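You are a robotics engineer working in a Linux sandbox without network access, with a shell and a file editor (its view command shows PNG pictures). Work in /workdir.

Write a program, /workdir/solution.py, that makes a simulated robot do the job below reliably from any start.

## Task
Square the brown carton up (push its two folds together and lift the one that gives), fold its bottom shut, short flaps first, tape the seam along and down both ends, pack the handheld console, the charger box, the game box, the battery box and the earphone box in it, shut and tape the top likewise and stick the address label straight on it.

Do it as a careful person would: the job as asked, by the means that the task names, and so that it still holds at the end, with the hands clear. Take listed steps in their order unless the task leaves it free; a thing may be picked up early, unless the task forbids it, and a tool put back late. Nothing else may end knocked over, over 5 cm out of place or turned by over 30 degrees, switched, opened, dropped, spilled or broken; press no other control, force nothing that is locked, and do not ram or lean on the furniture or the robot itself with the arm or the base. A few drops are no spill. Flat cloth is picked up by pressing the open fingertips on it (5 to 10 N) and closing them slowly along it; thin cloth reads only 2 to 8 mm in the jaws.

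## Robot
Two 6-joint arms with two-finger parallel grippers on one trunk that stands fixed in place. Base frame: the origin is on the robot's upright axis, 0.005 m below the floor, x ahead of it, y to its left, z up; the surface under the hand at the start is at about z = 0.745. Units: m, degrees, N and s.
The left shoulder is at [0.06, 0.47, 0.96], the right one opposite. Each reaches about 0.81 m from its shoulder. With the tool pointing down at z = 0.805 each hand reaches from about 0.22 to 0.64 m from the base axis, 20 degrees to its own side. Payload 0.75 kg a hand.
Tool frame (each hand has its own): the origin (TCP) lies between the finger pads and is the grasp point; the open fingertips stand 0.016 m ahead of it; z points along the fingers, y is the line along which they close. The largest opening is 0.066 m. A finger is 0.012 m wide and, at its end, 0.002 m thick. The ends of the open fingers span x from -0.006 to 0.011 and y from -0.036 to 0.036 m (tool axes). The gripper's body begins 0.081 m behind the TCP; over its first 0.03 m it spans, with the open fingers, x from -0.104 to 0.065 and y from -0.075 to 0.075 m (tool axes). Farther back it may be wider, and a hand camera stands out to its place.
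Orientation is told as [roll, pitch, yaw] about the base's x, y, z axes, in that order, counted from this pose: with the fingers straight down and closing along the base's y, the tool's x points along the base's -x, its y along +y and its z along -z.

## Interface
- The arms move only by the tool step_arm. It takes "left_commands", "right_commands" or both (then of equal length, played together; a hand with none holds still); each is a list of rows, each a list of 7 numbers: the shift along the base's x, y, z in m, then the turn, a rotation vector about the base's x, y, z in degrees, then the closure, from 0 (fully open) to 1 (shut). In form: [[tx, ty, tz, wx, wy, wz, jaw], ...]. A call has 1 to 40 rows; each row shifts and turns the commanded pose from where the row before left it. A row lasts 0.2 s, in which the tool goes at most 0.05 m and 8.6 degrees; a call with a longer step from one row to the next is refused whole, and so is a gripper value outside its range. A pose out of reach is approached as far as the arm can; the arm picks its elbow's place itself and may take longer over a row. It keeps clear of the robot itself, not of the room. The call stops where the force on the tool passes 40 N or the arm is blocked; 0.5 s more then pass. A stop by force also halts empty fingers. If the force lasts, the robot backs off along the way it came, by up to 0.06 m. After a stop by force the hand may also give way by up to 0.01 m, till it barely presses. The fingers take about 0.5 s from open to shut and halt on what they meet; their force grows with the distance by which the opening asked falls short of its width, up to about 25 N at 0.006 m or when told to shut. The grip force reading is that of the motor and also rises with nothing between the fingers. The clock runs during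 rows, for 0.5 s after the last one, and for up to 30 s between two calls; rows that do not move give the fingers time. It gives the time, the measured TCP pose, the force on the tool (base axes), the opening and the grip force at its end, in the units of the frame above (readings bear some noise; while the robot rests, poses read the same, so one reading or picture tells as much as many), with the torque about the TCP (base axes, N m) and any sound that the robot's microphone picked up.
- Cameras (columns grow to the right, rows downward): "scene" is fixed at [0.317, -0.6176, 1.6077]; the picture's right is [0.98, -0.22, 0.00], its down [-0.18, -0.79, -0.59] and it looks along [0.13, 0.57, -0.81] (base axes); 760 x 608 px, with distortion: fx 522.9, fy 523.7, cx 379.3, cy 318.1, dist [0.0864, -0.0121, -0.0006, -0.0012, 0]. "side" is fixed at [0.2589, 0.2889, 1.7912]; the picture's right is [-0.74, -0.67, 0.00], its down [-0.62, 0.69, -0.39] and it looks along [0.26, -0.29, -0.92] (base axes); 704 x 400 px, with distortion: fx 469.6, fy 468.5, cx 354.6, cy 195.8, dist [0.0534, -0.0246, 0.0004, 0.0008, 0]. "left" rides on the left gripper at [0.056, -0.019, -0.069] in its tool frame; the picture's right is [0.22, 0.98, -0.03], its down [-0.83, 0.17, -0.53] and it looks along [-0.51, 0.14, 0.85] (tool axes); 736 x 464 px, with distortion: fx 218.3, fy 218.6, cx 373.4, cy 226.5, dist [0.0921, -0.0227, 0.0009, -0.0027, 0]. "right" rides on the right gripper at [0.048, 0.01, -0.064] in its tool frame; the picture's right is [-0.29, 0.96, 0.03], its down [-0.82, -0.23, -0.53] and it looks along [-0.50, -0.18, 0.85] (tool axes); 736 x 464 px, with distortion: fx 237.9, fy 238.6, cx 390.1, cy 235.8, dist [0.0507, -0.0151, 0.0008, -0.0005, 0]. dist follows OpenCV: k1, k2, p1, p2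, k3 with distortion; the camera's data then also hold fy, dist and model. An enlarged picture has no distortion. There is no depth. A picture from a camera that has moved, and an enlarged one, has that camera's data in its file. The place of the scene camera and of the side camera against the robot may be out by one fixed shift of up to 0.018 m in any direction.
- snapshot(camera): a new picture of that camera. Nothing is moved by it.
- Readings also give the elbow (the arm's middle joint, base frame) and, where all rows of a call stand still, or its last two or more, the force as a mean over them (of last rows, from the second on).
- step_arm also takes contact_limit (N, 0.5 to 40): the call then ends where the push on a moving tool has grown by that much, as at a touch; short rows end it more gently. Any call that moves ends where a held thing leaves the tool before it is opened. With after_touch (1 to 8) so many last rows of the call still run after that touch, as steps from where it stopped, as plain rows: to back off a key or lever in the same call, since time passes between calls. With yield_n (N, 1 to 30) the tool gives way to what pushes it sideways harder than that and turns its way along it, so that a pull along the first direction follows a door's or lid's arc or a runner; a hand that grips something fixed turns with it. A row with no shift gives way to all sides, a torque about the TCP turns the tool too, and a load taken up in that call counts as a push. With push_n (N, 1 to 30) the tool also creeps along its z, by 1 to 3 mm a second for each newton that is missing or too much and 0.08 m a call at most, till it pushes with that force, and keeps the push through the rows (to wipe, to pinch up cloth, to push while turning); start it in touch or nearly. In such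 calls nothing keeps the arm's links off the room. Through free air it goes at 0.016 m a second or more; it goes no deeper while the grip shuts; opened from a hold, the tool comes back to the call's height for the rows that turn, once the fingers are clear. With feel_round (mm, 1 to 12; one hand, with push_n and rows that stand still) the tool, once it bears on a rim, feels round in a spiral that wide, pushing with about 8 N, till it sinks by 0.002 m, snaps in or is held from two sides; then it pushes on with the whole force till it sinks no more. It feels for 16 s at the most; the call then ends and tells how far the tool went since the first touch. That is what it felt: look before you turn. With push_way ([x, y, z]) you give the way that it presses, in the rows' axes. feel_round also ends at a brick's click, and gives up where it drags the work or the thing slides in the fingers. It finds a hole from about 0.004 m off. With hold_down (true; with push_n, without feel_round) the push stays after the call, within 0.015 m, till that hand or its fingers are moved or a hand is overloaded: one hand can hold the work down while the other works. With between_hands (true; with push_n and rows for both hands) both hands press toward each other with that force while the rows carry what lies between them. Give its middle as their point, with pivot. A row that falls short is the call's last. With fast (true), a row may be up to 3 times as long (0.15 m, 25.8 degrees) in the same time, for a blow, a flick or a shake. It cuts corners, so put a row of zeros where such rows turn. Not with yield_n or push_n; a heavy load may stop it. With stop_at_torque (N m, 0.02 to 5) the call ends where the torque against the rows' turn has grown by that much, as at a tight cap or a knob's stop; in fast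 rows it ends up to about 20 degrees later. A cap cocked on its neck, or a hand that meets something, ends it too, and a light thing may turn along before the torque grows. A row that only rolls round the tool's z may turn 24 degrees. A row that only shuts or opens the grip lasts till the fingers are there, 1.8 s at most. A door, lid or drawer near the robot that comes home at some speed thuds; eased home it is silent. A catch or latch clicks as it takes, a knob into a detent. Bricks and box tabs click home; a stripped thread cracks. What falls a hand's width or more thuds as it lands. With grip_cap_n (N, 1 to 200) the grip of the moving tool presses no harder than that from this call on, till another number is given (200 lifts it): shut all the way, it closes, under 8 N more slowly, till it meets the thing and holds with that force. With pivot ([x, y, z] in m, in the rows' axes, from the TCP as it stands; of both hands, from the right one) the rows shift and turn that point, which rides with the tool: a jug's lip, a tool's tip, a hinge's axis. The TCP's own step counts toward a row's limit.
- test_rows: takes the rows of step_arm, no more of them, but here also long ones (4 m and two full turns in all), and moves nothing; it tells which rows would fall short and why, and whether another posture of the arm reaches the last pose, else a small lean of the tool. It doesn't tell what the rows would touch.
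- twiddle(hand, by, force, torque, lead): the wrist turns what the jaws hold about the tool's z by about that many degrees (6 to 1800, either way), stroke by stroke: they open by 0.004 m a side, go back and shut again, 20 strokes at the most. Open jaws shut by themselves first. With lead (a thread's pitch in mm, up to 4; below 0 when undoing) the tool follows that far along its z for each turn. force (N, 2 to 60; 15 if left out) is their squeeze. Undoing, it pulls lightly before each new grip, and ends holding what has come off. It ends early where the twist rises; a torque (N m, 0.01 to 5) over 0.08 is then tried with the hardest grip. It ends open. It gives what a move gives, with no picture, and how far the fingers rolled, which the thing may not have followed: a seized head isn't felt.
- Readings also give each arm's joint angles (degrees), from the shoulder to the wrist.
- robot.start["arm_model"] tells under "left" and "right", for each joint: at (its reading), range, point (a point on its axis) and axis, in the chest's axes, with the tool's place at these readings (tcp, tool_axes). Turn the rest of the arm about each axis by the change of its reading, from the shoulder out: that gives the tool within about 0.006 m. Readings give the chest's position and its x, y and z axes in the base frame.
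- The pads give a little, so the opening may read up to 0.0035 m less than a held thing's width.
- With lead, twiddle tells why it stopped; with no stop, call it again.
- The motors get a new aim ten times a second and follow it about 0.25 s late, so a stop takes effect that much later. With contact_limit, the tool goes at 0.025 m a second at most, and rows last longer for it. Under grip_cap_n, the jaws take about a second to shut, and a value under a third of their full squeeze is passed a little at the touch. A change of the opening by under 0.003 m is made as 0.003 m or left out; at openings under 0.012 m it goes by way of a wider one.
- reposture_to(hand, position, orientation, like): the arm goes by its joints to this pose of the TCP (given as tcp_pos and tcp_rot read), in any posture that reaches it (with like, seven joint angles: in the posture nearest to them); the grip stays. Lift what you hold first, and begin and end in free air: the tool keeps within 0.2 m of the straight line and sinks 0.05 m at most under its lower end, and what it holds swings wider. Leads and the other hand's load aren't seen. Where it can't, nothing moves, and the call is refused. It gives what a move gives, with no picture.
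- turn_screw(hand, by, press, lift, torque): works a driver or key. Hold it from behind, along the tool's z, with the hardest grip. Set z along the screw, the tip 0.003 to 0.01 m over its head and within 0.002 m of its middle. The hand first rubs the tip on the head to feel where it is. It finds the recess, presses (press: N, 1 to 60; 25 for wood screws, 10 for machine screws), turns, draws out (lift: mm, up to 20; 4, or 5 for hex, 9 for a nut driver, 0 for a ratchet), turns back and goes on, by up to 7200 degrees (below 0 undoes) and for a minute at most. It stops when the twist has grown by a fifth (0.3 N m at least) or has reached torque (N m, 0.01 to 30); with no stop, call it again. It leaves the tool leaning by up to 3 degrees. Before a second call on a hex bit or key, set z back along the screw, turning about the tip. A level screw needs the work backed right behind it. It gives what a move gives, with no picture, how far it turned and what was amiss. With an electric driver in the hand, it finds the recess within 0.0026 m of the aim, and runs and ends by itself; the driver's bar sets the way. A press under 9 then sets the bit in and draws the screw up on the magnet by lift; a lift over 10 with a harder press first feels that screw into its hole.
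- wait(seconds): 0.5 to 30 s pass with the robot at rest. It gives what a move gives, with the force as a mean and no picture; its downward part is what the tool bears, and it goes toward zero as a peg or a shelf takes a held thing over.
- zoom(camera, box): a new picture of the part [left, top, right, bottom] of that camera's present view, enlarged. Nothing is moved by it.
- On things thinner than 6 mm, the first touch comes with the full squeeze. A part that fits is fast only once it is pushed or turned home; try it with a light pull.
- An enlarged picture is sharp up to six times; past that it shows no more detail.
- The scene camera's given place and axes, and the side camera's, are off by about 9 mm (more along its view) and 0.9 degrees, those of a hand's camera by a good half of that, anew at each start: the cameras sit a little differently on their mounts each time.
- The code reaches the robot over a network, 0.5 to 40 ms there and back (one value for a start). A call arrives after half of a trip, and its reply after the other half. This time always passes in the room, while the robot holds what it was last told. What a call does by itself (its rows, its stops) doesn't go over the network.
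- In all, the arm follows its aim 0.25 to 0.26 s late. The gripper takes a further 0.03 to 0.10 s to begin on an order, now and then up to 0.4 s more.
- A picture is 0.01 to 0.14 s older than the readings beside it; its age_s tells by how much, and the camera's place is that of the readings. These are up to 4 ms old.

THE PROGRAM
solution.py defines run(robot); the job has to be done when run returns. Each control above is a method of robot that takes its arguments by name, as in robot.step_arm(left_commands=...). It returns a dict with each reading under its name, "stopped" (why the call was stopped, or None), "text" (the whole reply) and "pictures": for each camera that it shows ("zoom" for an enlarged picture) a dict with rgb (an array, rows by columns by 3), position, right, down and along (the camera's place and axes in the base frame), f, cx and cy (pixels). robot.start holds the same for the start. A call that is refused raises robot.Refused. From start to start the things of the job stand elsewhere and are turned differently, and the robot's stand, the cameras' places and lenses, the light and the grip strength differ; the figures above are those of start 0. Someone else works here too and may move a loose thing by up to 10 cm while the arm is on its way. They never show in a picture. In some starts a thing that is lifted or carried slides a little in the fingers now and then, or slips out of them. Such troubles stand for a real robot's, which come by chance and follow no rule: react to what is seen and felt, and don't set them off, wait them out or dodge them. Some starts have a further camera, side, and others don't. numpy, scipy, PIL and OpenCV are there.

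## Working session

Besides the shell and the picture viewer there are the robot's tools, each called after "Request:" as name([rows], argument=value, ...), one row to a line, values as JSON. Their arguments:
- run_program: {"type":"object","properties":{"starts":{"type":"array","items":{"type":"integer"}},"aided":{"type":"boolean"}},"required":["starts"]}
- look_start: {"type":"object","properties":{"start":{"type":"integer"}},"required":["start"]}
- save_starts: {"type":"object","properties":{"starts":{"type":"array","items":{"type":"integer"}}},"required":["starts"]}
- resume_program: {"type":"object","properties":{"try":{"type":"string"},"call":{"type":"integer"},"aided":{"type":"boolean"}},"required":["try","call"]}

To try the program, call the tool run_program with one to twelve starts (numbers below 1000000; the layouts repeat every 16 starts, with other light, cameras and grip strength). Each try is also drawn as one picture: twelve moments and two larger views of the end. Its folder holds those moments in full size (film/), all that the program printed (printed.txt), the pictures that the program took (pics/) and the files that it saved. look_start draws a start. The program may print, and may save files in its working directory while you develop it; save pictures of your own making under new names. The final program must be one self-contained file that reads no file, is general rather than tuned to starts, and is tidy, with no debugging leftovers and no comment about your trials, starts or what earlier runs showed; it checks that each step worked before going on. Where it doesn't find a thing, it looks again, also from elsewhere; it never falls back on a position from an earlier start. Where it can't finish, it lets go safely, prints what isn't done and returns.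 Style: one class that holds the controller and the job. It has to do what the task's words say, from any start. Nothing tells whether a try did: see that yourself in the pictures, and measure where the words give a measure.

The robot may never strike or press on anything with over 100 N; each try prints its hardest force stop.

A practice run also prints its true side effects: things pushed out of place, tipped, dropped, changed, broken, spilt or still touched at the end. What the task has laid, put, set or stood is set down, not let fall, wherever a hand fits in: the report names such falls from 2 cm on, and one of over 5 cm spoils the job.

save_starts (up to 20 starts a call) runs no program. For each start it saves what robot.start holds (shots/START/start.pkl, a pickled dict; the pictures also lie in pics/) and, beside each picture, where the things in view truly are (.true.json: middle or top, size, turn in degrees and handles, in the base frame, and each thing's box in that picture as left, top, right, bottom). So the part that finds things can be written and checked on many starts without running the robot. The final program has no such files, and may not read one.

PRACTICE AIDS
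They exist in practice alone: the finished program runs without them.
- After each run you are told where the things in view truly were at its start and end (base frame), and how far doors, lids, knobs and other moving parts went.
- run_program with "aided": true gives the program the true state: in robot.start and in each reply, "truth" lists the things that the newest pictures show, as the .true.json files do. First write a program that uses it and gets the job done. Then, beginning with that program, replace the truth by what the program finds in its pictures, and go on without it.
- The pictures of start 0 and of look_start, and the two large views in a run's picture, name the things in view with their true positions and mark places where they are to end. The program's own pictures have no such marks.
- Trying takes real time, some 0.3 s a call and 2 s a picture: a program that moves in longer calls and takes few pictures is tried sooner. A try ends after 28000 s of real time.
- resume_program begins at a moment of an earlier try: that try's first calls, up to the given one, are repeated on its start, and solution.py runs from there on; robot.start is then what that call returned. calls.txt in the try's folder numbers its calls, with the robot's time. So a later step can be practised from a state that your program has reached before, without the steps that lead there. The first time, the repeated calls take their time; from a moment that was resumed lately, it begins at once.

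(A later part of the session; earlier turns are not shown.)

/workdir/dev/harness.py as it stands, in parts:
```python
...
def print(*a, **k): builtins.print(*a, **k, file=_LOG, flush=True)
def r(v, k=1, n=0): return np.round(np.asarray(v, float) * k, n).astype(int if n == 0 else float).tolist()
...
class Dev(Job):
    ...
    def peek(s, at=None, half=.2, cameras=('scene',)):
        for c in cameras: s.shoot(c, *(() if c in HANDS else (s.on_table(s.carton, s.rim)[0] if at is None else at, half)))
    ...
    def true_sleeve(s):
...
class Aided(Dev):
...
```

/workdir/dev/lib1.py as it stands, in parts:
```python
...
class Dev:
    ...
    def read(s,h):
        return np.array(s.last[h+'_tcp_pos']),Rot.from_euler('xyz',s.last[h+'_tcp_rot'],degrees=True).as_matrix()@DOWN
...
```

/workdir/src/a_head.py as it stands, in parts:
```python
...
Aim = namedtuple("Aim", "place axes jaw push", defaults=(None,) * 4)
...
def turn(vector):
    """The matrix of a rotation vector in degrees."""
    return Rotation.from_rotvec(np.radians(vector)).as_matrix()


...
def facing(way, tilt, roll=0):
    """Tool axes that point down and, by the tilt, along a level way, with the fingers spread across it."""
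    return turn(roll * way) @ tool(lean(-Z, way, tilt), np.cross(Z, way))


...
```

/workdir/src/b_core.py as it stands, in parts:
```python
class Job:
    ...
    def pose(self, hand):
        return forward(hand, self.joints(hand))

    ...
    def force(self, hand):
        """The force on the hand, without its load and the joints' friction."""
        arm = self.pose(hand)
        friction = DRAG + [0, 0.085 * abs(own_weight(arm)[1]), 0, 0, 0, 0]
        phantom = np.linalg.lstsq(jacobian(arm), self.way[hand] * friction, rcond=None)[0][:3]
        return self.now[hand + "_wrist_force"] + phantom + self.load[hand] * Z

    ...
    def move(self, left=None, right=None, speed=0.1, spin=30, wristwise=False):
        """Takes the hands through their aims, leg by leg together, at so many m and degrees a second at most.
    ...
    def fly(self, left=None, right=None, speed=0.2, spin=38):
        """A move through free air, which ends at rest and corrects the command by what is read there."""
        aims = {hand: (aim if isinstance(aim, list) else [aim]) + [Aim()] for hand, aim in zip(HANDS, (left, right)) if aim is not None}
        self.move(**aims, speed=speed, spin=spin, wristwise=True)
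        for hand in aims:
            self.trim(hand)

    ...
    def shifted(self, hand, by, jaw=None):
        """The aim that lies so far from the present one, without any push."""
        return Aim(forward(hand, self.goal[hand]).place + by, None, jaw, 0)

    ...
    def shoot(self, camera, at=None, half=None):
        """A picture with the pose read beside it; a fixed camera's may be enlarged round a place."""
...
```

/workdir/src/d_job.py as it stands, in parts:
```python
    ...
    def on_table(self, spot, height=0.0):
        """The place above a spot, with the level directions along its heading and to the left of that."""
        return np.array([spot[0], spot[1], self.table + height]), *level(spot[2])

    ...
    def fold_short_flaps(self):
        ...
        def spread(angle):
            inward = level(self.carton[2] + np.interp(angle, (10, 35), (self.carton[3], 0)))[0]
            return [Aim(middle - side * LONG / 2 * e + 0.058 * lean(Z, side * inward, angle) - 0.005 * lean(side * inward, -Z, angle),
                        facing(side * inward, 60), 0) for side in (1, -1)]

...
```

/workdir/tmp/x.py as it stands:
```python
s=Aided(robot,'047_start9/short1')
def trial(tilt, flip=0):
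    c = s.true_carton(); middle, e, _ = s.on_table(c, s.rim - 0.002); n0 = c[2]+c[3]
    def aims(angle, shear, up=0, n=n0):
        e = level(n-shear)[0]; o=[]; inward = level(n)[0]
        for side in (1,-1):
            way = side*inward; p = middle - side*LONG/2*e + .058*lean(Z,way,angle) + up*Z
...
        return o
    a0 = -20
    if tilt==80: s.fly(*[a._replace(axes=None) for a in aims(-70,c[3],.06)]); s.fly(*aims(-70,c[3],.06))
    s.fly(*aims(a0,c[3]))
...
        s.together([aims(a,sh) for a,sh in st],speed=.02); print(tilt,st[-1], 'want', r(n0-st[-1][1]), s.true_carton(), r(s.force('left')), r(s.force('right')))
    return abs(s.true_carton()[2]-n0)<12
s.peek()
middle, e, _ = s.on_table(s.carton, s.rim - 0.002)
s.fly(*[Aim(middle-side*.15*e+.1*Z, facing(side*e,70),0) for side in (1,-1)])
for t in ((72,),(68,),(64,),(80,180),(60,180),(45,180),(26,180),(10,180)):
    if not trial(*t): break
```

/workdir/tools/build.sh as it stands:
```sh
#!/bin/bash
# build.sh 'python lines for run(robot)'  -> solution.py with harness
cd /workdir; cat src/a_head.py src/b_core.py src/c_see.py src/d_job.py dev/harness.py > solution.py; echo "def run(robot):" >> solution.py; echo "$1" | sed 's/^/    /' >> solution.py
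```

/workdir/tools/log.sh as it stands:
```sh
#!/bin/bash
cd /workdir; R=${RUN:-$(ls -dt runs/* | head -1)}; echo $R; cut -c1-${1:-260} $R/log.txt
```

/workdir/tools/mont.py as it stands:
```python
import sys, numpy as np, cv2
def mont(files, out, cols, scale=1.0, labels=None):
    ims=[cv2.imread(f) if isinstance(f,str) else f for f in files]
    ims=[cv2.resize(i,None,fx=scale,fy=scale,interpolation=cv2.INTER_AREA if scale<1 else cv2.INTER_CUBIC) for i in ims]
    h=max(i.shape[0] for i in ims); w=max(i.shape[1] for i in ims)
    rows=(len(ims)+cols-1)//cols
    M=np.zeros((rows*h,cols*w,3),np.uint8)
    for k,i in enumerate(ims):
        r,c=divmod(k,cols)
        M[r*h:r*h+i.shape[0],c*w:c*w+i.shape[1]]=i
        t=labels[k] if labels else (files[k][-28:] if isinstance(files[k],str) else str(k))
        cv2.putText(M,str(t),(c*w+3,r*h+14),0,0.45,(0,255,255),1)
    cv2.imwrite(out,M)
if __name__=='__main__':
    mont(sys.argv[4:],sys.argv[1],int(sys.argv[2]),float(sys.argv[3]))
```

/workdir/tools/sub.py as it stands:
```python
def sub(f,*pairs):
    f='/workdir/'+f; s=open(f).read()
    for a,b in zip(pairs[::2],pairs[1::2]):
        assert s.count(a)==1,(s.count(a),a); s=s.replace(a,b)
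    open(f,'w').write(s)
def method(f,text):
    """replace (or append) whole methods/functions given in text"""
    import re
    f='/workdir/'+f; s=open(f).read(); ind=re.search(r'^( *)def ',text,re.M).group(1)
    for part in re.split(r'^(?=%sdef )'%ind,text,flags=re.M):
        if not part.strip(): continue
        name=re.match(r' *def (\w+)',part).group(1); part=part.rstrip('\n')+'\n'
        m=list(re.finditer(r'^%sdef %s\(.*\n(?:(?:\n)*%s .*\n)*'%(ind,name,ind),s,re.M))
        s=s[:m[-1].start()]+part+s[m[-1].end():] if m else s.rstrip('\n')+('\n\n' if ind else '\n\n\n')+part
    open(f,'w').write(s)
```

Request:
resume_program(try="047_start9", call=100, aided=true)

```text
start 9: the program ran to its end; ended at 169 s after 6 calls; force stops 0; side effects: none; picture: runs/053_start9/film.png
truly, at the start (base frame, m): brown carton middle [0.445, 0.083, 0.742], turned -89.0 degrees; handheld console middle [0.365, 0.463, 0.758], turned -125.0 degrees; brown carton inside top [0.4, 0.082, 0.819], turned -89.0 degrees; charger box middle [0.446, 0.345, 0.766], turned 147.0 degrees; game box middle [0.476, 0.452, 0.758], turned -5.0 degrees; battery box middle [0.55, 0.344, 0.759], turned -125.0 degrees; earphone box middle [0.582, 0.459, 0.762], turned -120.0 degrees; address label middle [0.39, -0.376, 0.823], turned -91.0 degrees; brown carton back bottom flap middle [0.359, -0.069, 0.751], turned to 0.0 degrees (shut 90.0, open 0.0); brown carton right bottom flap middle [0.363, -0.104, 0.744], turned to -0.0 degrees (shut 90.0, open 0.0); brown carton back wall middle [0.448, -0.067, 0.751], turned to 178.0 degrees (shut 90.0, open 0.0); brown carton front bottom flap middle [0.356, 0.081, 0.742], turned to 0.0 degrees (shut 90.0, open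 0.0); brown carton right wall middle [0.448, -0.102, 0.744], turned to 2.0 degrees (shut 90.0, open 0.0); brown carton left bottom flap middle [0.359, 0.116, 0.748], turned to 0.0 degrees (shut 90.0, open 0.0); brown carton left wall middle [0.444, 0.118, 0.748], turned to 2.0 degrees (shut 90.0, open 0.0); brown carton back top flap middle [0.536, -0.065, 0.751], turned to 0.0 degrees (shut 90.0, open 0.0)
truly, at the end (base frame, m): brown carton middle [0.342, 0.079, 0.867], turned -72.0 degrees; handheld console middle [0.365, 0.463, 0.758], turned -125.0 degrees; brown carton inside top [0.415, 0.103, 0.911], turned -72.0 degrees; charger box middle [0.446, 0.345, 0.766], turned 147.0 degrees; game box middle [0.476, 0.452, 0.758], turned -5.0 degrees; battery box middle [0.55, 0.344, 0.759], turned -125.0 degrees; earphone box middle [0.582, 0.459, 0.762], turned -120.0 degrees; address label middle [0.39, -0.376, 0.823], turned -91.0 degrees; brown carton right bottom flap middle [0.452, -0.037, 0.952], turned to 1.4 degrees (shut 90.0, open 0.0); brown carton left bottom flap middle [0.384, 0.174, 0.952], turned to 1.4 degrees (shut 90.0, open 0.0); brown carton right wall middle [0.452, -0.038, 0.867], turned to 63.4 degrees (shut 90.0, open 0.0); brown carton left wall middle [0.384, 0.175, 0.867], turned to 63.4 degrees (shut 90.0, open 0.0); brown carton back bottom flap middle [0.495, 0.058, 0.955], turned to -1.3 degrees (shut 90.0, open 0.0); brown carton front bottom flap middle [0.341, 0.079, 0.955], turned to -1.4 degrees (shut 90.0, open 0.0); brown carton back wall middle [0.494, 0.058, 0.867], turned to 116.6 degrees (shut 90.0, open 0.0); brown carton right top flap middle [0.452, -0.038, 0.782], turned to 0.1 degrees (shut 90.0, open 0.0)
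truly, parts that move: brown carton back bottom flap turns from 90 (shut) to 0 (open) degrees: 0 at the start, -1.3 to 0 on the way, -1.3 at the end; brown carton right bottom flap turns from 90 (shut) to 0 (open) degrees: -0 at the start, -1.1 to 10.2 on the way, 1.4 at the end; brown carton back wall turns from 90 (shut) to 0 (open) degrees: 178 at the start, 97.2 to 178 on the way, 116.6 at the end; brown carton front bottom flap turns from 90 (shut) to 0 (open) degrees: 0 at the start, -1.4 to 0 on the way, -1.4 at the end; brown carton right wall turns from 90 (shut) to 0 (open) degrees: 2 at the start, 2 to 82.8 on the way, 63.4 at the end; brown carton left bottom flap turns from 90 (shut) to 0 (open) degrees: 0 at the start, 0 to 9.8 on the way, 1.4 at the end; brown carton left wall turns from 90 (shut) to 0 (open) degrees: 2 at the start, 2 to 82.8 on the way, 63.4 at the end; brown carton back top flap turns from 90 (shut) to 0 (open) degrees: 0 at the start, 0 to 0 on the way, 0 at the end
```

```bash
cd /workdir && tools/log.sh
```

```text
runs/053_start9
72 (15, 0) want -97 [  0.44    0.066 -88.854  -8.627   9.8    10.2    -1.      0.   ] [1, 3, 0] [1, -3, -1]
72 (16, 14) want -111 [  0.421   0.068 -74.291 -24.889   6.1     6.4    -1.3    -1.4  ] [1, 2, -1] [1, -2, -1]
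72 (-20, 0) want -97 [  0.418   0.069 -71.928 -26.688   1.4     1.4    -1.3    -1.4  ] [-4, 1, 0] [1, 0, -1]
```

```bash
cd /workdir && sed -i 's/for t in ((72,),(68,),(64,),/for t in ((90,),/' tmp/x.py && tools/build.sh "$(cat tmp/x.py)"
```

```text
(no output)
```

Request:
resume_program(try="047_start9", call=100, aided=true)

```text
start 9: the program ran to its end; ended at 228 s after 28 calls; force stops 0; side effects: none; picture: runs/054_start9/film.png
truly, at the start (base frame, m): brown carton middle [0.445, 0.083, 0.742], turned -89.0 degrees; handheld console middle [0.365, 0.463, 0.758], turned -125.0 degrees; brown carton inside top [0.4, 0.082, 0.819], turned -89.0 degrees; charger box middle [0.446, 0.345, 0.766], turned 147.0 degrees; game box middle [0.476, 0.452, 0.758], turned -5.0 degrees; battery box middle [0.55, 0.344, 0.759], turned -125.0 degrees; earphone box middle [0.582, 0.459, 0.762], turned -120.0 degrees; address label middle [0.39, -0.376, 0.823], turned -91.0 degrees; brown carton back bottom flap middle [0.359, -0.069, 0.751], turned to 0.0 degrees (shut 90.0, open 0.0); brown carton right bottom flap middle [0.363, -0.104, 0.744], turned to -0.0 degrees (shut 90.0, open 0.0); brown carton back wall middle [0.448, -0.067, 0.751], turned to 178.0 degrees (shut 90.0, open 0.0); brown carton front bottom flap middle [0.356, 0.081, 0.742], turned to 0.0 degrees (shut 90.0, open 0.0); brown carton right wall middle [0.448, -0.102, 0.744], turned to 2.0 degrees (shut 90.0, open 0.0); brown carton left bottom flap middle [0.359, 0.116, 0.748], turned to 0.0 degrees (shut 90.0, open 0.0); brown carton left wall middle [0.444, 0.118, 0.748], turned to 2.0 degrees (shut 90.0, open 0.0); brown carton back top flap middle [0.536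, -0.065, 0.751], turned to 0.0 degrees (shut 90.0, open 0.0)
truly, at the end (base frame, m): brown carton middle [0.384, 0.063, 0.867], turned -86.0 degrees; handheld console middle [0.365, 0.463, 0.758], turned -125.0 degrees; brown carton inside top [0.46, 0.068, 0.911], turned -86.0 degrees; charger box middle [0.446, 0.345, 0.766], turned 147.0 degrees; game box middle [0.476, 0.452, 0.758], turned -5.0 degrees; battery box middle [0.55, 0.344, 0.759], turned -125.0 degrees; earphone box middle [0.582, 0.459, 0.762], turned -120.0 degrees; address label middle [0.39, -0.376, 0.823], turned -91.0 degrees; brown carton left bottom flap middle [0.453, 0.163, 0.952], turned to 1.4 degrees (shut 90.0, open 0.0); brown carton right bottom flap middle [0.468, -0.052, 0.951], turned to 10.8 degrees (shut 90.0, open 0.0); brown carton right wall middle [0.467, -0.059, 0.867], turned to 78.2 degrees (shut 90.0, open 0.0); brown carton left wall middle [0.453, 0.164, 0.867], turned to 78.2 degrees (shut 90.0, open 0.0); brown carton front bottom flap middle [0.383, 0.063, 0.955], turned to -1.4 degrees (shut 90.0, open 0.0); brown carton back bottom flap middle [0.537, 0.043, 0.955], turned to -1.5 degrees (shut 90.0, open 0.0); brown carton back wall middle [0.536, 0.043, 0.867], turned to 101.8 degrees (shut 90.0, open 0.0); brown carton right top flap middle [0.467, -0.059, 0.782], turned to 0.1 degrees (shut 90.0, open 0.0)
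truly, parts that move: brown carton back bottom flap turns from 90 (shut) to 0 (open) degrees: 0 at the start, -3.7 to 0 on the way, -1.5 at the end; brown carton right bottom flap turns from 90 (shut) to 0 (open) degrees: -0 at the start, -1.1 to 24.8 on the way, 10.8 at the end; brown carton back wall turns from 90 (shut) to 0 (open) degrees: 178 at the start, 75.3 to 178 on the way, 101.8 at the end; brown carton front bottom flap turns from 90 (shut) to 0 (open) degrees: 0 at the start, -3.3 to 0 on the way, -1.4 at the end; brown carton right wall turns from 90 (shut) to 0 (open) degrees: 2 at the start, 2 to 104.7 on the way, 78.2 at the end; brown carton left bottom flap turns from 90 (shut) to 0 (open) degrees: 0 at the start, 0 to 14.5 on the way, 1.4 at the end; brown carton left wall turns from 90 (shut) to 0 (open) degrees: 2 at the start, 2 to 104.7 on the way, 78.2 at the end; brown carton back top flap turns from 90 (shut) to 0 (open) degrees: 0 at the start, 0 to 0 on the way, 0 at the end
```

```bash
cd /workdir && tools/log.sh
```

```text
runs/054_start9
90 (15, 0) want -97 [  0.443   0.065 -96.911  -0.57   11.7    12.     -1.      0.   ] [0, 5, -1] [0, -5, -1]
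90 (16, 14) want -111 [   0.442    0.066 -112.225   14.744   12.2     12.6     -1.      -1.   ] [1, 5, -1] [0, -5, 0]
90 (-20, 0) want -97 [  0.44    0.065 -97.481   0.      1.4     1.4    -1.     -1.   ] [0, 0, 0] [1, 0, -1]
80 (15, 0) want -97 [  0.442   0.067 -97.481  -0.568  10.7    11.3    -1.     -1.   ] [1, 3, 0] [0, -3, 0]
80 (16, 14) want -111 [   0.442    0.066 -111.695   13.646   11.4     12.7     -1.      -1.   ] [1, 3, -1] [0, -3, 0]
80 (-20, 0) want -97 [  0.441   0.067 -97.481  -0.568   1.4     1.4    -1.     -1.   ] [-3, 0, -2] [0, 0, -2]
60 (15, 0) want -98 [  0.441   0.067 -97.481  -0.568  12.7    14.2    -1.     -1.   ] [2, 4, 1] [0, -4, 1]
60 (16, 14) want -112 [  0.441   0.067 -97.481  -1.135  14.5    18.5    -1.     -1.   ] [1, 4, 1] [0, -3, 0]
60 (-20, 0) want -98 [  0.441   0.066 -96.911  -1.138   1.4     5.7    -1.     -1.   ] [0, -1, -1] [1, 1, -2]
45 (15, 0) want -98 [  0.441   0.065 -96.911  -1.138  12.8    18.7    -1.     -1.   ] [1, 3, 1] [0, -2, 0]
45 (16, 14) want -112 [  0.441   0.065 -96.911  -1.704  14.4    22.9    -1.     -1.   ] [1, 4, 1] [0, -3, 1]
45 (-20, 0) want -98 [  0.44    0.064 -96.911  -1.138   1.4     8.4    -1.     -1.   ] [1, -1, -2] [1, 0, 0]
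26 (15, 0) want -98 [  0.44    0.062 -96.34   -1.709  12.5    21.4    -1.     -1.   ] [1, 3, -1] [1, -1, 1]
26 (16, 14) want -112 [  0.44    0.061 -98.049  -0.567  14.5    24.8    -1.7    -1.   ] [1, 3, 2] [0, -5, 0]
26 (-20, 0) want -98 [  0.45    0.059 -92.862  -5.187   1.5    10.3    -1.5    -1.   ] [0, 0, -1] [0, 1, -1]
10 (15, 0) want -98 [  0.442   0.054 -88.282 -10.334   9.     22.2    -1.6    -1.   ] [1, 3, 2] [5, 2, 4]
10 (16, 14) want -112 [  0.457   0.052 -92.291  -9.804  12.6    24.7    -3.7    -3.3  ] [3, 2, 3] [-1, -6, 0]
10 (-20, 0) want -98 [  0.46    0.053 -85.996 -12.053   1.4    10.8    -1.5    -1.4  ] [0, 0, -1] [0, -2, -1]
```

```bash
cd /workdir && python3 - <<'E'
s=open('/workdir/tmp/x.py').read()
s=s.replace("def trial(tilt, flip=0):","def trial(tilt, rad, flip=0):").replace(".058*lean","rad*lean").replace("print(tilt,","print(tilt,rad,").replace("a0 = -20","a0 = -30").replace("aims(a0,c[3]))","aims(a0,c[3])); s.peek()")
s=s[:s.index("for t in")]+"for t in ((60,.04),(26,.04),(60,.048),(90,.068),(90,.062)):\n    if not trial(*t): break\n"
open('/workdir/tmp/x.py','w').write(s)
E
tools/build.sh "$(cat tmp/x.py)"
```

```text
(no output)
```

Request:
resume_program(try="047_start9", call=100, aided=true)

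```text
start 9: the program ran to its end; ended at 169 s after 7 calls; force stops 0; side effects: none; picture: runs/055_start9/film.png
truly, at the start (base frame, m): brown carton middle [0.445, 0.083, 0.742], turned -89.0 degrees; handheld console middle [0.365, 0.463, 0.758], turned -125.0 degrees; brown carton inside top [0.4, 0.082, 0.819], turned -89.0 degrees; charger box middle [0.446, 0.345, 0.766], turned 147.0 degrees; game box middle [0.476, 0.452, 0.758], turned -5.0 degrees; battery box middle [0.55, 0.344, 0.759], turned -125.0 degrees; earphone box middle [0.582, 0.459, 0.762], turned -120.0 degrees; address label middle [0.39, -0.376, 0.823], turned -91.0 degrees; brown carton back bottom flap middle [0.359, -0.069, 0.751], turned to 0.0 degrees (shut 90.0, open 0.0); brown carton right bottom flap middle [0.363, -0.104, 0.744], turned to -0.0 degrees (shut 90.0, open 0.0); brown carton back wall middle [0.448, -0.067, 0.751], turned to 178.0 degrees (shut 90.0, open 0.0); brown carton front bottom flap middle [0.356, 0.081, 0.742], turned to 0.0 degrees (shut 90.0, open 0.0); brown carton right wall middle [0.448, -0.102, 0.744], turned to 2.0 degrees (shut 90.0, open 0.0); brown carton left bottom flap middle [0.359, 0.116, 0.748], turned to 0.0 degrees (shut 90.0, open 0.0); brown carton left wall middle [0.444, 0.118, 0.748], turned to 2.0 degrees (shut 90.0, open 0.0); brown carton back top flap middle [0.536, -0.065, 0.751], turned to 0.0 degrees (shut 90.0, open 0.0)
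truly, at the end (base frame, m): brown carton middle [0.359, 0.075, 0.867], turned -73.0 degrees; handheld console middle [0.365, 0.463, 0.758], turned -125.0 degrees; brown carton inside top [0.433, 0.097, 0.911], turned -73.0 degrees; charger box middle [0.446, 0.345, 0.766], turned 147.0 degrees; game box middle [0.476, 0.452, 0.758], turned -5.0 degrees; battery box middle [0.55, 0.344, 0.759], turned -125.0 degrees; earphone box middle [0.582, 0.459, 0.762], turned -120.0 degrees; address label middle [0.39, -0.376, 0.823], turned -91.0 degrees; brown carton right bottom flap middle [0.467, -0.041, 0.951], turned to 1.5 degrees (shut 90.0, open 0.0); brown carton left bottom flap middle [0.404, 0.172, 0.951], turned to 1.5 degrees (shut 90.0, open 0.0); brown carton right wall middle [0.467, -0.042, 0.867], turned to 65.6 degrees (shut 90.0, open 0.0); brown carton left wall middle [0.404, 0.173, 0.867], turned to 65.6 degrees (shut 90.0, open 0.0); brown carton back bottom flap middle [0.512, 0.056, 0.955], turned to -1.0 degrees (shut 90.0, open 0.0); brown carton front bottom flap middle [0.359, 0.075, 0.955], turned to 0.0 degrees (shut 90.0, open 0.0); brown carton right top flap middle [0.467, -0.042, 0.782], turned to 0.1 degrees (shut 90.0, open 0.0); brown carton back wall middle [0.511, 0.056, 0.867], turned to 114.4 degrees (shut 90.0, open 0.0)
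truly, parts that move: brown carton back bottom flap turns from 90 (shut) to 0 (open) degrees: 0 at the start, -1 to 0 on the way, -1 at the end; brown carton right bottom flap turns from 90 (shut) to 0 (open) degrees: -0 at the start, -1.1 to 5.1 on the way, 1.5 at the end; brown carton back wall turns from 90 (shut) to 0 (open) degrees: 178 at the start, 97.2 to 178 on the way, 114.4 at the end; brown carton front bottom flap turns from 90 (shut) to 0 (open) degrees: 0 at the start, 0 to 0 on the way, 0 at the end; brown carton right wall turns from 90 (shut) to 0 (open) degrees: 2 at the start, 2 to 82.8 on the way, 65.6 at the end; brown carton left bottom flap turns from 90 (shut) to 0 (open) degrees: 0 at the start, 0 to 5.1 on the way, 1.5 at the end; brown carton left wall turns from 90 (shut) to 0 (open) degrees: 2 at the start, 2 to 82.8 on the way, 65.6 at the end; brown carton back top flap turns from 90 (shut) to 0 (open) degrees: 0 at the start, 0 to 0 on the way, 0 at the end
```

```bash
cd /workdir && tools/log.sh
```

```text
runs/055_start9
60 0.04 (15, 0) want -97 [  0.436   0.066 -79.028 -18.453   5.1     5.1    -1.      0.   ] [2, 1, 0] [0, -1, 0]
60 0.04 (16, 14) want -111 [  0.435   0.066 -73.191 -24.29    4.3     4.2    -1.      0.   ] [1, 2, -1] [1, -1, -1]
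60 0.04 (-30, 0) want -97 [  0.435   0.066 -73.191 -24.29    1.5     1.5    -1.      0.   ] [-3, 1, 0] [1, 0, -1]
```

```bash
cd /workdir && cat tmp/x.py; ls runs/054_start9/film; python3 tools/mont.py tmp/m.png 4 0.55 $(ls runs/054_start9/film/*.* | head -12 | tail -8)
```

```text
s=Aided(robot,'047_start9/short1')
def trial(tilt, rad, flip=0):
    c = s.true_carton(); middle, e, _ = s.on_table(c, s.rim - 0.002); n0 = c[2]+c[3]
    def aims(angle, shear, up=0, n=n0):
        e = level(n-shear)[0]; o=[]; inward = level(n)[0]
        for side in (1,-1):
            way = side*inward; p = middle - side*LONG/2*e + rad*lean(Z,way,angle) + up*Z
            o.append(Aim(p-.004*lean(way,-Z,angle), facing(way,tilt)@turn(flip*Z),0))
        return o
    a0 = -30
    if tilt==80: s.fly(*[a._replace(axes=None) for a in aims(-70,c[3],.06)]); s.fly(*aims(-70,c[3],.06))
    s.fly(*aims(a0,c[3])); s.peek()
    for st in (((0,c[3]),(9,c[3]),(10,c[3]/2),(12,0),(15,0)),((15,8),(16,14)),((15,8),(15,0),(a0,0))):
        s.together([aims(a,sh) for a,sh in st],speed=.02); print(tilt,rad,st[-1], 'want', r(n0-st[-1][1]), s.true_carton(), r(s.force('left')), r(s.force('right')))
    return abs(s.true_carton()[2]-n0)<12
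s.peek()
middle, e, _ = s.on_table(s.carton, s.rim - 0.002)
s.fly(*[Aim(middle-side*.15*e+.1*Z, facing(side*e,70),0) for side in (1,-1)])
for t in ((60,.04),(26,.04),(60,.048),(90,.068),(90,.062)):
    if not trial(*t): break
00_155s.png
01_164s.png
02_164s.png
03_176s.png
04_186s.png
05_186s.png
06_196s.png
07_196s.png
08_207s.png
09_219s.png
10_219s.png
11_228s.png
```

View /workdir/tmp/m.png

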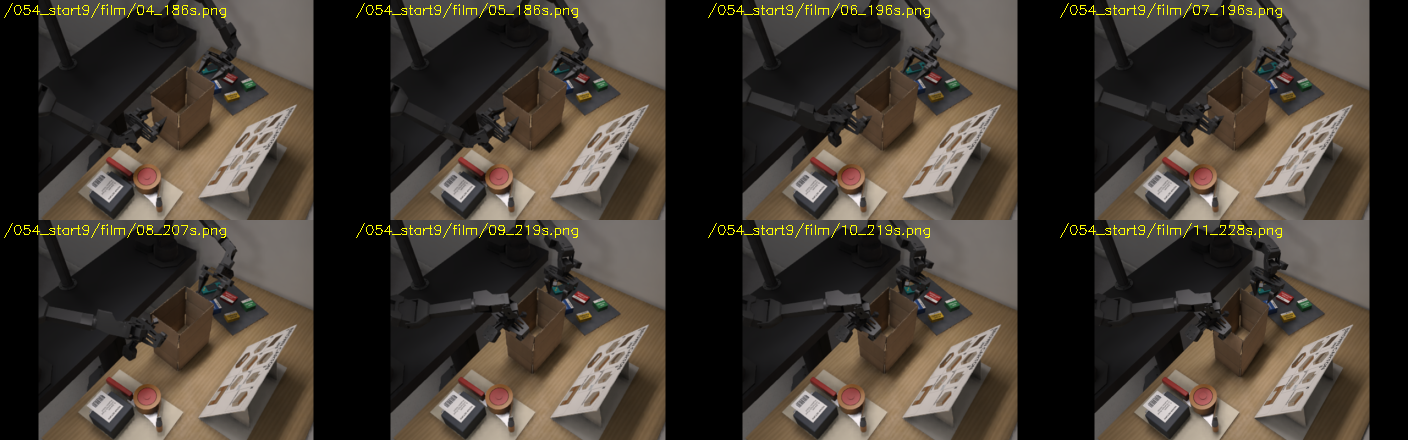

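```bash
cd /workdir
python3 - <<'E'
exec(open('tools/sub.py').read())
sub('src/d_job.py',"facing(side * inward, 60), 0) for side","facing(side * inward, np.interp(angle, (15, 50), (86, 60))), 0) for side",
"np.interp(angle, (10, 35), (self.carton[3], 0))","np.interp(angle, (8, 25), (self.carton[3], 0))")
E
tools/build.sh "s=Aided(robot,'047_start9/short1'); drive(s,chain(s),'short1','long1',('short1','slide1','long1'))"
```

```text
(no output)
```

Request:
resume_program(try="047_start9", call=100, aided=true)

```text
start 9: the program ran to its end; ended at 217 s after 29 calls; force stops 0; side effects: none; picture: runs/056_start9/film.png
truly, at the start (base frame, m): brown carton middle [0.445, 0.083, 0.742], turned -89.0 degrees; handheld console middle [0.365, 0.463, 0.758], turned -125.0 degrees; brown carton inside top [0.4, 0.082, 0.819], turned -89.0 degrees; charger box middle [0.446, 0.345, 0.766], turned 147.0 degrees; game box middle [0.476, 0.452, 0.758], turned -5.0 degrees; battery box middle [0.55, 0.344, 0.759], turned -125.0 degrees; earphone box middle [0.582, 0.459, 0.762], turned -120.0 degrees; address label middle [0.39, -0.376, 0.823], turned -91.0 degrees; brown carton back bottom flap middle [0.359, -0.069, 0.751], turned to 0.0 degrees (shut 90.0, open 0.0); brown carton right bottom flap middle [0.363, -0.104, 0.744], turned to -0.0 degrees (shut 90.0, open 0.0); brown carton back wall middle [0.448, -0.067, 0.751], turned to 178.0 degrees (shut 90.0, open 0.0); brown carton front bottom flap middle [0.356, 0.081, 0.742], turned to 0.0 degrees (shut 90.0, open 0.0); brown carton right wall middle [0.448, -0.102, 0.744], turned to 2.0 degrees (shut 90.0, open 0.0); brown carton left bottom flap middle [0.359, 0.116, 0.748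], turned to 0.0 degrees (shut 90.0, open 0.0); brown carton left wall middle [0.444, 0.118, 0.748], turned to 2.0 degrees (shut 90.0, open 0.0); brown carton back top flap middle [0.536, -0.065, 0.751], turned to 0.0 degrees (shut 90.0, open 0.0)
truly, at the end (base frame, m): brown carton middle [0.411, -0.048, 0.867], turned -33.0 degrees; handheld console middle [0.365, 0.463, 0.758], turned -125.0 degrees; brown carton inside top [0.453, 0.017, 0.911], turned -33.0 degrees; charger box middle [0.446, 0.345, 0.766], turned 147.0 degrees; game box middle [0.476, 0.452, 0.758], turned -5.0 degrees; battery box middle [0.55, 0.344, 0.759], turned -125.0 degrees; earphone box middle [0.582, 0.459, 0.762], turned -120.0 degrees; address label middle [0.39, -0.376, 0.823], turned -91.0 degrees; brown carton front bottom flap middle [0.425, -0.025, 0.944], turned to 44.6 degrees (shut 90.0, open 0.0); brown carton left bottom flap middle [0.391, 0.057, 0.915], turned to 86.8 degrees (shut 90.0, open 0.0); brown carton left wall middle [0.359, 0.078, 0.867], turned to 89.7 degrees (shut 90.0, open 0.0); brown carton back bottom flap middle [0.479, 0.057, 0.942], turned to 50.0 degrees (shut 90.0, open 0.0); brown carton right bottom flap middle [0.515, -0.023, 0.915], turned to 87.1 degrees (shut 90.0, open 0.0); brown carton back wall middle [0.495, 0.081, 0.867], turned to 90.3 degrees (shut 90.0, open 0.0); brown carton right wall middle [0.547, -0.044, 0.867], turned to 89.7 degrees (shut 90.0, open 0.0); brown carton left top flap middle [0.359, 0.078, 0.782], turned to 0.0 degrees (shut 90.0, open 0.0)
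truly, parts that move: brown carton back bottom flap turns from 90 (shut) to 0 (open) degrees: 0 at the start, -1 to 88.9 on the way, 50 at the end; brown carton right bottom flap turns from 90 (shut) to 0 (open) degrees: -0 at the start, -1.1 to 140.8 on the way, 87.1 at the end; brown carton back wall turns from 90 (shut) to 0 (open) degrees: 178 at the start, 90.1 to 178 on the way, 90.3 at the end; brown carton front bottom flap turns from 90 (shut) to 0 (open) degrees: 0 at the start, 0 to 79.7 on the way, 44.6 at the end; brown carton right wall turns from 90 (shut) to 0 (open) degrees: 2 at the start, 2 to 89.9 on the way, 89.7 at the end; brown carton left bottom flap turns from 90 (shut) to 0 (open) degrees: 0 at the start, 0 to 142.3 on the way, 86.8 at the end; brown carton left wall turns from 90 (shut) to 0 (open) degrees: 2 at the start, 2 to 89.9 on the way, 89.7 at the end; brown carton back top flap turns from 90 (shut) to 0 (open) degrees: 0 at the start, 0 to 0 on the way, 0 at the end
```

```bash
cd /workdir && tools/log.sh
```

```text
runs/056_start9
== short1 call 100 t 155 cpu 0
   101 l [446, 208, 960] err [5, -1, -1] F [1, -1, -1] w 66 q3 106 r [435, -82, 961] err [-1, 0, 1] F [0, 0, 0] w 66 q3 111 backB=-1 leftW=82 rightB=-1 rightW=82 C[363, 72, 867] -90/90
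   102 l [442, 151, 965] err [4, 4, 2] F [0, 5, 1] w 66 q3 108 r [445, -24, 966] err [6, -4, 2] F [0, -5, 0] w 66 q3 92 backB=-1 backW=91 leftB=32 leftW=88 rightB=29 rightW=88 C[366, 65, 867] -89/90
   103 l [438, 160, 969] err [1, 0, 0] F [0, 0, -1] w 66 q3 109 r [440, -33, 969] err [-1, 0, 0] F [-1, -1, -1] w 66 q3 99 backB=-1 backW=91 leftB=47 leftW=88 rightB=46 rightW=88 C[367, 67, 867] -89/90
   104 l [459, 178, 998] err [2, 0, 0] F [0, 0, -1] w 0 q3 92 r [460, -49, 999] err [0, 1, 1] F [5, 3, 2] w 0 q3 69 backB=-1 backW=91 leftB=47 leftW=88 rightB=46 rightW=88 C[367, 67, 867] -89/90
   105 l [456, 141, 873] err [-2, -5, 6] F [0, -3, 1] w 0 q3 94 r [459, -10, 877] err [-1, 9, 11] F [5, 10, 8] w 0 q3 64 backB=-1 backW=92 leftB=142 leftW=87 rightB=140 rightW=87 C[365, 67, 867] -89/90
   107 l [457, 162, 966] err [-1, -1, 0] F [1, -1, -1] w 0 q3 95 r [460, -35, 967] err [0, 1, 0] F [-1, -1, -2] w 0 q3 70 backB=-1 backW=92 leftB=83 leftW=87 rightB=82 rightW=87 C[366, 67, 867] -89/90
   108 l [332, 217, 1056] err [-2, 1, -2] F [0, -1, -1] w 66 q3 93 r [341, -146, 1072] err [0, -1, -1] F [1, 0, -1] w 66 q3 89 backB=-1 backW=92 leftB=83 leftW=87 rightB=82 rightW=87 C[366, 67, 867] -89/90
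  carton [  0.439   0.063 -89.427   0.     84.     84.     -1.      0.   ] -> [  0.443   0.066 -88.854  -2.292  83.3    82.5    -1.      0.   ] backB=-1 backW=92 leftB=83 leftW=87 rightB=82 rightW=87 C[366, 67, 867] -89/90
== slide1 call 112 t 186 cpu 1
   113 l [441, 199, 877] err [0, -1, 2] F [0, 0, -1] w 66 q3 100 r [447, -68, 876] err [1, 0, 1] F [1, 0, -1] w 66 q3 78 backB=-1 backW=92 leftB=83 leftW=87 rightB=82 rightW=87 C[366, 67, 867] -89/90
   114 l [314, 70, 875] err [0, -1, 0] F [0, -1, -1] w 66 q3 115 r [525, -100, 874] err [-1, 0, -1] F [1, 1, -1] w 66 q3 71 backW=92 leftB=83 leftW=87 rightB=82 rightW=87 C[396, -50, 867] -36/90
   115 l [310, 72, 933] err [0, -1, -2] F [0, 0, -1] w 66 q3 111 r [528, -105, 933] err [-2, -1, -2] F [2, 1, 0] w 66 q3 66 backB=-1 leftB=83 leftW=87 rightB=82 rightW=87 C[396, -50, 867] -36/90
   116 l [324, 206, 1065] err [0, 1, -1] F [-1, 0, -1] w 66 q3 95 r [341, -156, 1060] err [-2, 0, -2] F [1, 0, -1] w 66 q3 85 backB=-1 backW=92 frontT=1 leftB=83 leftW=87 rightB=82 rightW=87 C[396, -50, 867] -36/90
  carton [  0.42   -0.015 -39.     -2.292  83.3    82.5    -1.      0.   ] -> [  0.445   0.01  -36.069  -2.858  83.3    82.4    -1.      0.   ] backB=-1 backW=92 frontT=1 leftB=83 leftW=87 rightB=82 rightW=87 C[396, -50, 867] -36/90
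== long1 call 120 t 200 cpu 1
   121 l [457, 134, 971] err [0, 2, 2] F [0, 0, -1] w 66 q3 59 r [371, -66, 971] err [1, 2, 1] F [0, 1, 0] w 66 q3 93 backB=-1 backW=92 frontT=1 leftB=83 leftW=87 rightB=82 rightW=87 C[396, -50, 867] -36/90
   122 l [409, 61, 930] err [1, -3, 8] F [1, 0, 4] w 66 q3 70 r [420, 1, 933] err [1, 1, 11] F [-1, -1, 5] w 66 q3 74 backB=87 backW=90 frontB=78 leftB=89 leftW=89 rightB=89 rightW=89 C[412, -47, 867] -33/90
   124 l [431, 96, 969] err [0, -1, 0] F [2, -1, 0] w 66 q3 64 r [397, -32, 968] err [1, 0, -1] F [0, 0, -1] w 66 q3 81 backB=50 backW=90 frontB=44 frontT=2 leftB=86 leftW=89 rightB=87 rightW=89 C[411, -48, 867] -33/90
   125 l [331, 206, 1062] err [0, -3, -2] F [0, 0, -1] w 66 q3 95 r [345, -154, 1065] err [-2, 0, -2] F [-2, -1, -3] w 66 q3 87 backB=50 backW=90 frontB=44 leftB=86 leftW=89 rightB=87 rightW=89 C[411, -48, 867] -33/90
  carton [  0.445   0.01  -36.069  -2.858  83.3    82.4    50.     50.   ] -> [  0.453   0.017 -32.735  -0.48   86.8    87.1    50.     44.6  ] backB=50 backW=90 frontB=44 leftB=86 leftW=89 rightB=87 rightW=89 C[411, -48, 867] -33/90
== end call 129 t 216 cpu 1
```

```bash
cd /workdir
cat > tmp/x.py <<'E'
s=Aided(robot,'043_start9/open')
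s.shoot('scene')
def C(): return np.array(s.true_sleeve()[:3])
sg=1
for tilt,roll,jaw in ((0,0,0),(13,0,0),(20,0,0),(35,0,0),(50,0,0),(-13,0,0),(-20,0,0),(-35,0,0),(0,0,1),(20,0,1),(0,20,1),(0,20,0),(0,8,0),(25,8,0)):
    c=C(); m,u,a=s.on_table(c,.01); p=m+.06*u; R=facing(X,tilt,roll)
    p=p+Z*(.033*(1-jaw)*np.sin(np.radians(roll)))
    s.fly(Aim(p+.025*Z,R,jaw)); s.move([Aim(p),Aim(p,push=-5*Z),Aim(p+sg*.02*Y)],speed=.04); F=s.force('left')
    s.move([Aim(push=0),s.shifted('left',.025*Z)]); print(tilt,roll,jaw,'moved',r((C()-c)*[1e3,sg*1e3,1]),'F',r(F)); sg=-sg
E
tools/build.sh "$(cat tmp/x.py)"
```

```text
(no output)
```

Request:
resume_program(try="043_start9", call=57, aided=true)

```text
start 9: the program crashed; ended at 99 s after 16 calls; force stops 0; side effects: none; picture: runs/057_start9/film.png
truly, at the start (base frame, m): brown carton middle [0.445, 0.083, 0.742], turned -89.0 degrees; handheld console middle [0.365, 0.463, 0.758], turned -125.0 degrees; brown carton inside top [0.4, 0.082, 0.819], turned -89.0 degrees; charger box middle [0.446, 0.345, 0.766], turned 147.0 degrees; game box middle [0.476, 0.452, 0.758], turned -5.0 degrees; battery box middle [0.55, 0.344, 0.759], turned -125.0 degrees; earphone box middle [0.582, 0.459, 0.762], turned -120.0 degrees; address label middle [0.39, -0.376, 0.823], turned -91.0 degrees; brown carton back bottom flap middle [0.359, -0.069, 0.751], turned to 0.0 degrees (shut 90.0, open 0.0); brown carton right bottom flap middle [0.363, -0.104, 0.744], turned to -0.0 degrees (shut 90.0, open 0.0); brown carton back wall middle [0.448, -0.067, 0.751], turned to 178.0 degrees (shut 90.0, open 0.0); brown carton front bottom flap middle [0.356, 0.081, 0.742], turned to 0.0 degrees (shut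 90.0, open 0.0); brown carton right wall middle [0.448, -0.102, 0.744], turned to 2.0 degrees (shut 90.0, open 0.0); brown carton left bottom flap middle [0.359, 0.116, 0.748], turned to 0.0 degrees (shut 90.0, open 0.0); brown carton left wall middle [0.444, 0.118, 0.748], turned to 2.0 degrees (shut 90.0, open 0.0); brown carton back top flap middle [0.536, -0.065, 0.751], turned to 0.0 degrees (shut 90.0, open 0.0)
truly, at the end (base frame, m): brown carton middle [0.455, 0.084, 0.742], turned -88.0 degrees; handheld console middle [0.365, 0.463, 0.758], turned -125.0 degrees; brown carton inside top [0.411, 0.082, 0.819], turned -88.0 degrees; charger box middle [0.446, 0.345, 0.766], turned 147.0 degrees; game box middle [0.476, 0.452, 0.758], turned -5.0 degrees; battery box middle [0.55, 0.344, 0.759], turned -125.0 degrees; earphone box middle [0.582, 0.459, 0.762], turned -120.0 degrees; address label middle [0.39, -0.376, 0.823], turned -91.0 degrees; brown carton left wall middle [0.454, 0.119, 0.748], turned to 2.0 degrees (shut 90.0, open 0.0); brown carton front bottom flap middle [0.367, 0.08, 0.742], turned to 0.0 degrees (shut 90.0, open 0.0); brown carton front top flap middle [0.544, 0.087, 0.742], turned to 0.0 degrees (shut 90.0, open 0.0); brown carton left bottom flap middle [0.369, 0.116, 0.748], turned to 0.0 degrees (shut 90.0, open 0.0); brown carton back wall middle [0.461, -0.066, 0.751], turned to 178.0 degrees (shut 90.0, open 0.0); brown carton left top flap middle [0.539, 0.122, 0.748], turned to 0.0 degrees (shut 90.0, open 0.0); brown carton back bottom flap middle [0.372, -0.069, 0.751], turned to 0.0 degrees (shut 90.0, open 0.0); brown carton back top flap middle [0.55, -0.063, 0.751], turned to 0.0 degrees (shut 90.0, open 0.0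)
truly, parts that move: brown carton back bottom flap turns from 90 (shut) to 0 (open) degrees: 0 at the start, 0 to 0 on the way, 0 at the end; brown carton right bottom flap turns from 90 (shut) to 0 (open) degrees: -0 at the start, -0 to -0 on the way, -0 at the end; brown carton back wall turns from 90 (shut) to 0 (open) degrees: 178 at the start, 178 to 178 on the way, 178 at the end; brown carton front bottom flap turns from 90 (shut) to 0 (open) degrees: 0 at the start, 0 to 0 on the way, 0 at the end; brown carton right wall turns from 90 (shut) to 0 (open) degrees: 2 at the start, 2 to 2 on the way, 2 at the end; brown carton left bottom flap turns from 90 (shut) to 0 (open) degrees: 0 at the start, 0 to 0 on the way, 0 at the end; brown carton left wall turns from 90 (shut) to 0 (open) degrees: 2 at the start, 2 to 2 on the way, 2 at the end; brown carton back top flap turns from 90 (shut) to 0 (open) degrees: 0 at the start, 0 to 0 on the way, 0 at the end
Traceback (most recent call last):
  File "solution.py", line 852, in run
    s.fly(Aim(p+.025*Z,R,jaw)); s.move([Aim(p),Aim(p,push=-5*Z),Aim(p+sg*.02*Y)],speed=.04); F=s.force('left')
    ~~~~~^^^^^^^^^^^^^^^^^^^^^
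  File "solution.py", line 347, in fly
    self.move(**aims, speed=speed, spin=spin, wristwise=True)
    ~~~~~~~~~^^^^^^^^^^^^^^^^^^^^^^^^^^^^^^^^^^^^^^^^^^^^^^^^
  File "solution.py", line 342, in move
    self.play({hand: self.path(hand, aims[hand], shares, wristwise) for hand in aims})
    ~~~~~~~~~^^^^^^^^^^^^^^^^^^^^^^^^^^^^^^^^^^^^^^^^^^^^^^^^^^^^^^^^^^^^^^^^^^^^^^^^^
  File "solution.py", line 743, in play
    if not s.chunk or DRY: return Job.play(s, paths, *a, **k)
                                  ~~~~~~~~^^^^^^^^^^^^^^^^^^^
  File "solution.py", line 288, in play
    raise RuntimeError(f"the {hand} hand cannot get to {forward(hand, postures[-1]).place.round(2)}")
RuntimeError: the left hand cannot get to [0.44 0.04 0.77]
```

```bash
cd /workdir && tools/log.sh
```

```text
runs/057_start9
0 0 0 moved [1, 18, 0] F [-4, 2, 4]
13 0 0 moved [4, 17, 1] F [2, -1, 7]
20 0 0 moved [0, 16, 0] F [-1, -1, 6]
35 0 0 moved [5, 16, 0] F [2, 2, 10]
50 0 0 moved [0, 0, 0] F [-1, 1, 9]
```

```bash
cd /workdir && cat > tmp/x.py <<'E'
s=Aided(robot,'043_start9/open')
s.shoot('scene')
def C(): return np.array(s.true_sleeve()[:3])
sg=1
for tilt,roll,jaw,flip in ((42,0,0,0),(48,0,0,0),(-13,0,0,0),(0,0,1,0),(25,0,1,0),(20,-20,1,0),(20,-20,0,0),(20,-8,0,0),(20,-45,0,0),(10,0,0,180),(20,0,0,180),(35,0,0,180),(42,0,0,180)):
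  try:
    c=C(); m,u,a=s.on_table(c,.01); p=m+.06*u; R=facing(-Y,tilt,-roll)@turn(flip*Z)
    p=p+Z*(.033*(1-jaw)*np.sin(np.radians(-roll)))
    s.fly(Aim(p+.025*Z,R,jaw)); s.move([Aim(p),Aim(p,push=-5*Z),Aim(p+sg*.02*X)],speed=.04); F=s.force('left'); z=s.pose('left').place[2]-p[2]
    s.move([Aim(push=0),s.shifted('left',.025*Z)]); print(tilt,roll,jaw,flip,'moved',r((C()-c)*[sg*1e3,1e3,1]),'F',r(F),'z',r(z,1e3,1)); sg=-sg
  except RuntimeError as e: print(tilt,roll,e)
E
tools/build.sh "$(cat tmp/x.py)"
```

```text
(no output)
```

Request:
resume_program(try="043_start9", call=57, aided=true)

```text
start 9: the program ran to its end; ended at 134 s after 32 calls; force stops 0; side effects: none; picture: runs/058_start9/film.png
truly, at the start (base frame, m): brown carton middle [0.445, 0.083, 0.742], turned -89.0 degrees; handheld console middle [0.365, 0.463, 0.758], turned -125.0 degrees; brown carton inside top [0.4, 0.082, 0.819], turned -89.0 degrees; charger box middle [0.446, 0.345, 0.766], turned 147.0 degrees; game box middle [0.476, 0.452, 0.758], turned -5.0 degrees; battery box middle [0.55, 0.344, 0.759], turned -125.0 degrees; earphone box middle [0.582, 0.459, 0.762], turned -120.0 degrees; address label middle [0.39, -0.376, 0.823], turned -91.0 degrees; brown carton back bottom flap middle [0.359, -0.069, 0.751], turned to 0.0 degrees (shut 90.0, open 0.0); brown carton right bottom flap middle [0.363, -0.104, 0.744], turned to -0.0 degrees (shut 90.0, open 0.0); brown carton back wall middle [0.448, -0.067, 0.751], turned to 178.0 degrees (shut 90.0, open 0.0); brown carton front bottom flap middle [0.356, 0.081, 0.742], turned to 0.0 degrees (shut 90.0, open 0.0); brown carton right wall middle [0.448, -0.102, 0.744], turned to 2.0 degrees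 (shut 90.0, open 0.0); brown carton left bottom flap middle [0.359, 0.116, 0.748], turned to 0.0 degrees (shut 90.0, open 0.0); brown carton left wall middle [0.444, 0.118, 0.748], turned to 2.0 degrees (shut 90.0, open 0.0); brown carton back top flap middle [0.536, -0.065, 0.751], turned to 0.0 degrees (shut 90.0, open 0.0)
truly, at the end (base frame, m): brown carton middle [0.468, 0.062, 0.742], turned -92.0 degrees; handheld console middle [0.365, 0.463, 0.758], turned -125.0 degrees; brown carton inside top [0.424, 0.064, 0.819], turned -92.0 degrees; charger box middle [0.446, 0.345, 0.766], turned 147.0 degrees; game box middle [0.476, 0.452, 0.758], turned -5.0 degrees; battery box middle [0.55, 0.344, 0.759], turned -125.0 degrees; earphone box middle [0.582, 0.459, 0.762], turned -120.0 degrees; address label middle [0.39, -0.376, 0.823], turned -91.0 degrees; brown carton left wall middle [0.469, 0.097, 0.748], turned to 2.0 degrees (shut 90.0, open 0.0); brown carton back wall middle [0.464, -0.088, 0.751], turned to 178.0 degrees (shut 90.0, open 0.0); brown carton front bottom flap middle [0.379, 0.065, 0.742], turned to 0.0 degrees (shut 90.0, open 0.0); brown carton front top flap middle [0.557, 0.059, 0.742], turned to 0.0 degrees (shut 90.0, open 0.0); brown carton left bottom flap middle [0.384, 0.1, 0.748], turned to 0.0 degrees (shut 90.0, open 0.0); brown carton left top flap middle [0.554, 0.095, 0.748], turned to 0.0 degrees (shut 90.0, open 0.0); brown carton back bottom flap middle [0.375, -0.085, 0.751], turned to 0.0 degrees (shut 90.0, open 0.0); brown carton back top flap middle [0.552, -0.09, 0.751], turned to 0.0 degrees (shut 90.0, open 0.0)
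truly, parts that move: brown carton back bottom flap turns from 90 (shut) to 0 (open) degrees: 0 at the start, 0 to 0 on the way, 0 at the end; brown carton right bottom flap turns from 90 (shut) to 0 (open) degrees: -0 at the start, -0 to -0 on the way, -0 at the end; brown carton back wall turns from 90 (shut) to 0 (open) degrees: 178 at the start, 178 to 178 on the way, 178 at the end; brown carton front bottom flap turns from 90 (shut) to 0 (open) degrees: 0 at the start, 0 to 0 on the way, 0 at the end; brown carton right wall turns from 90 (shut) to 0 (open) degrees: 2 at the start, 2 to 2 on the way, 2 at the end; brown carton left bottom flap turns from 90 (shut) to 0 (open) degrees: 0 at the start, 0 to 0 on the way, 0 at the end; brown carton left wall turns from 90 (shut) to 0 (open) degrees: 2 at the start, 2 to 2 on the way, 2 at the end; brown carton back top flap turns from 90 (shut) to 0 (open) degrees: 0 at the start, 0 to 0 on the way, 0 at the end
```

```bash
cd /workdir && tools/log.sh
```

```text
runs/058_start9
42 0 0 0 moved [17, -3, 0] F [-3, -2, 10] z 10.1
48 0 0 0 moved [0, 0, 0] F [-2, 1, 10] z 11.0
-13 0 the left hand cannot get to [0.44 0.05 0.77]
0 0 the left hand cannot get to [0.46 0.02 0.77]
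25 0 1 0 moved [17, -4, 0] F [-1, -2, 9] z 7.8
20 -20 1 0 moved [13, -1, 0] F [2, 1, 6] z 7.3
20 -20 0 0 moved [15, -5, 0] F [-3, -1, 10] z 7.0
20 -8 0 0 moved [12, -1, 0] F [2, 2, 7] z 7.6
20 -45 0 0 moved [13, -5, 0] F [-3, -2, 9] z 7.5
10 0 the left hand cannot get to [0.48 0.   0.77]
20 0 0 180 moved [16, -1, 0] F [0, 3, 6] z 4.9
35 0 0 180 moved [17, -1, -3] F [-1, 1, 9] z 5.3
42 0 0 180 moved [15, 0, 0] F [0, 1, 5] z 6.0
```

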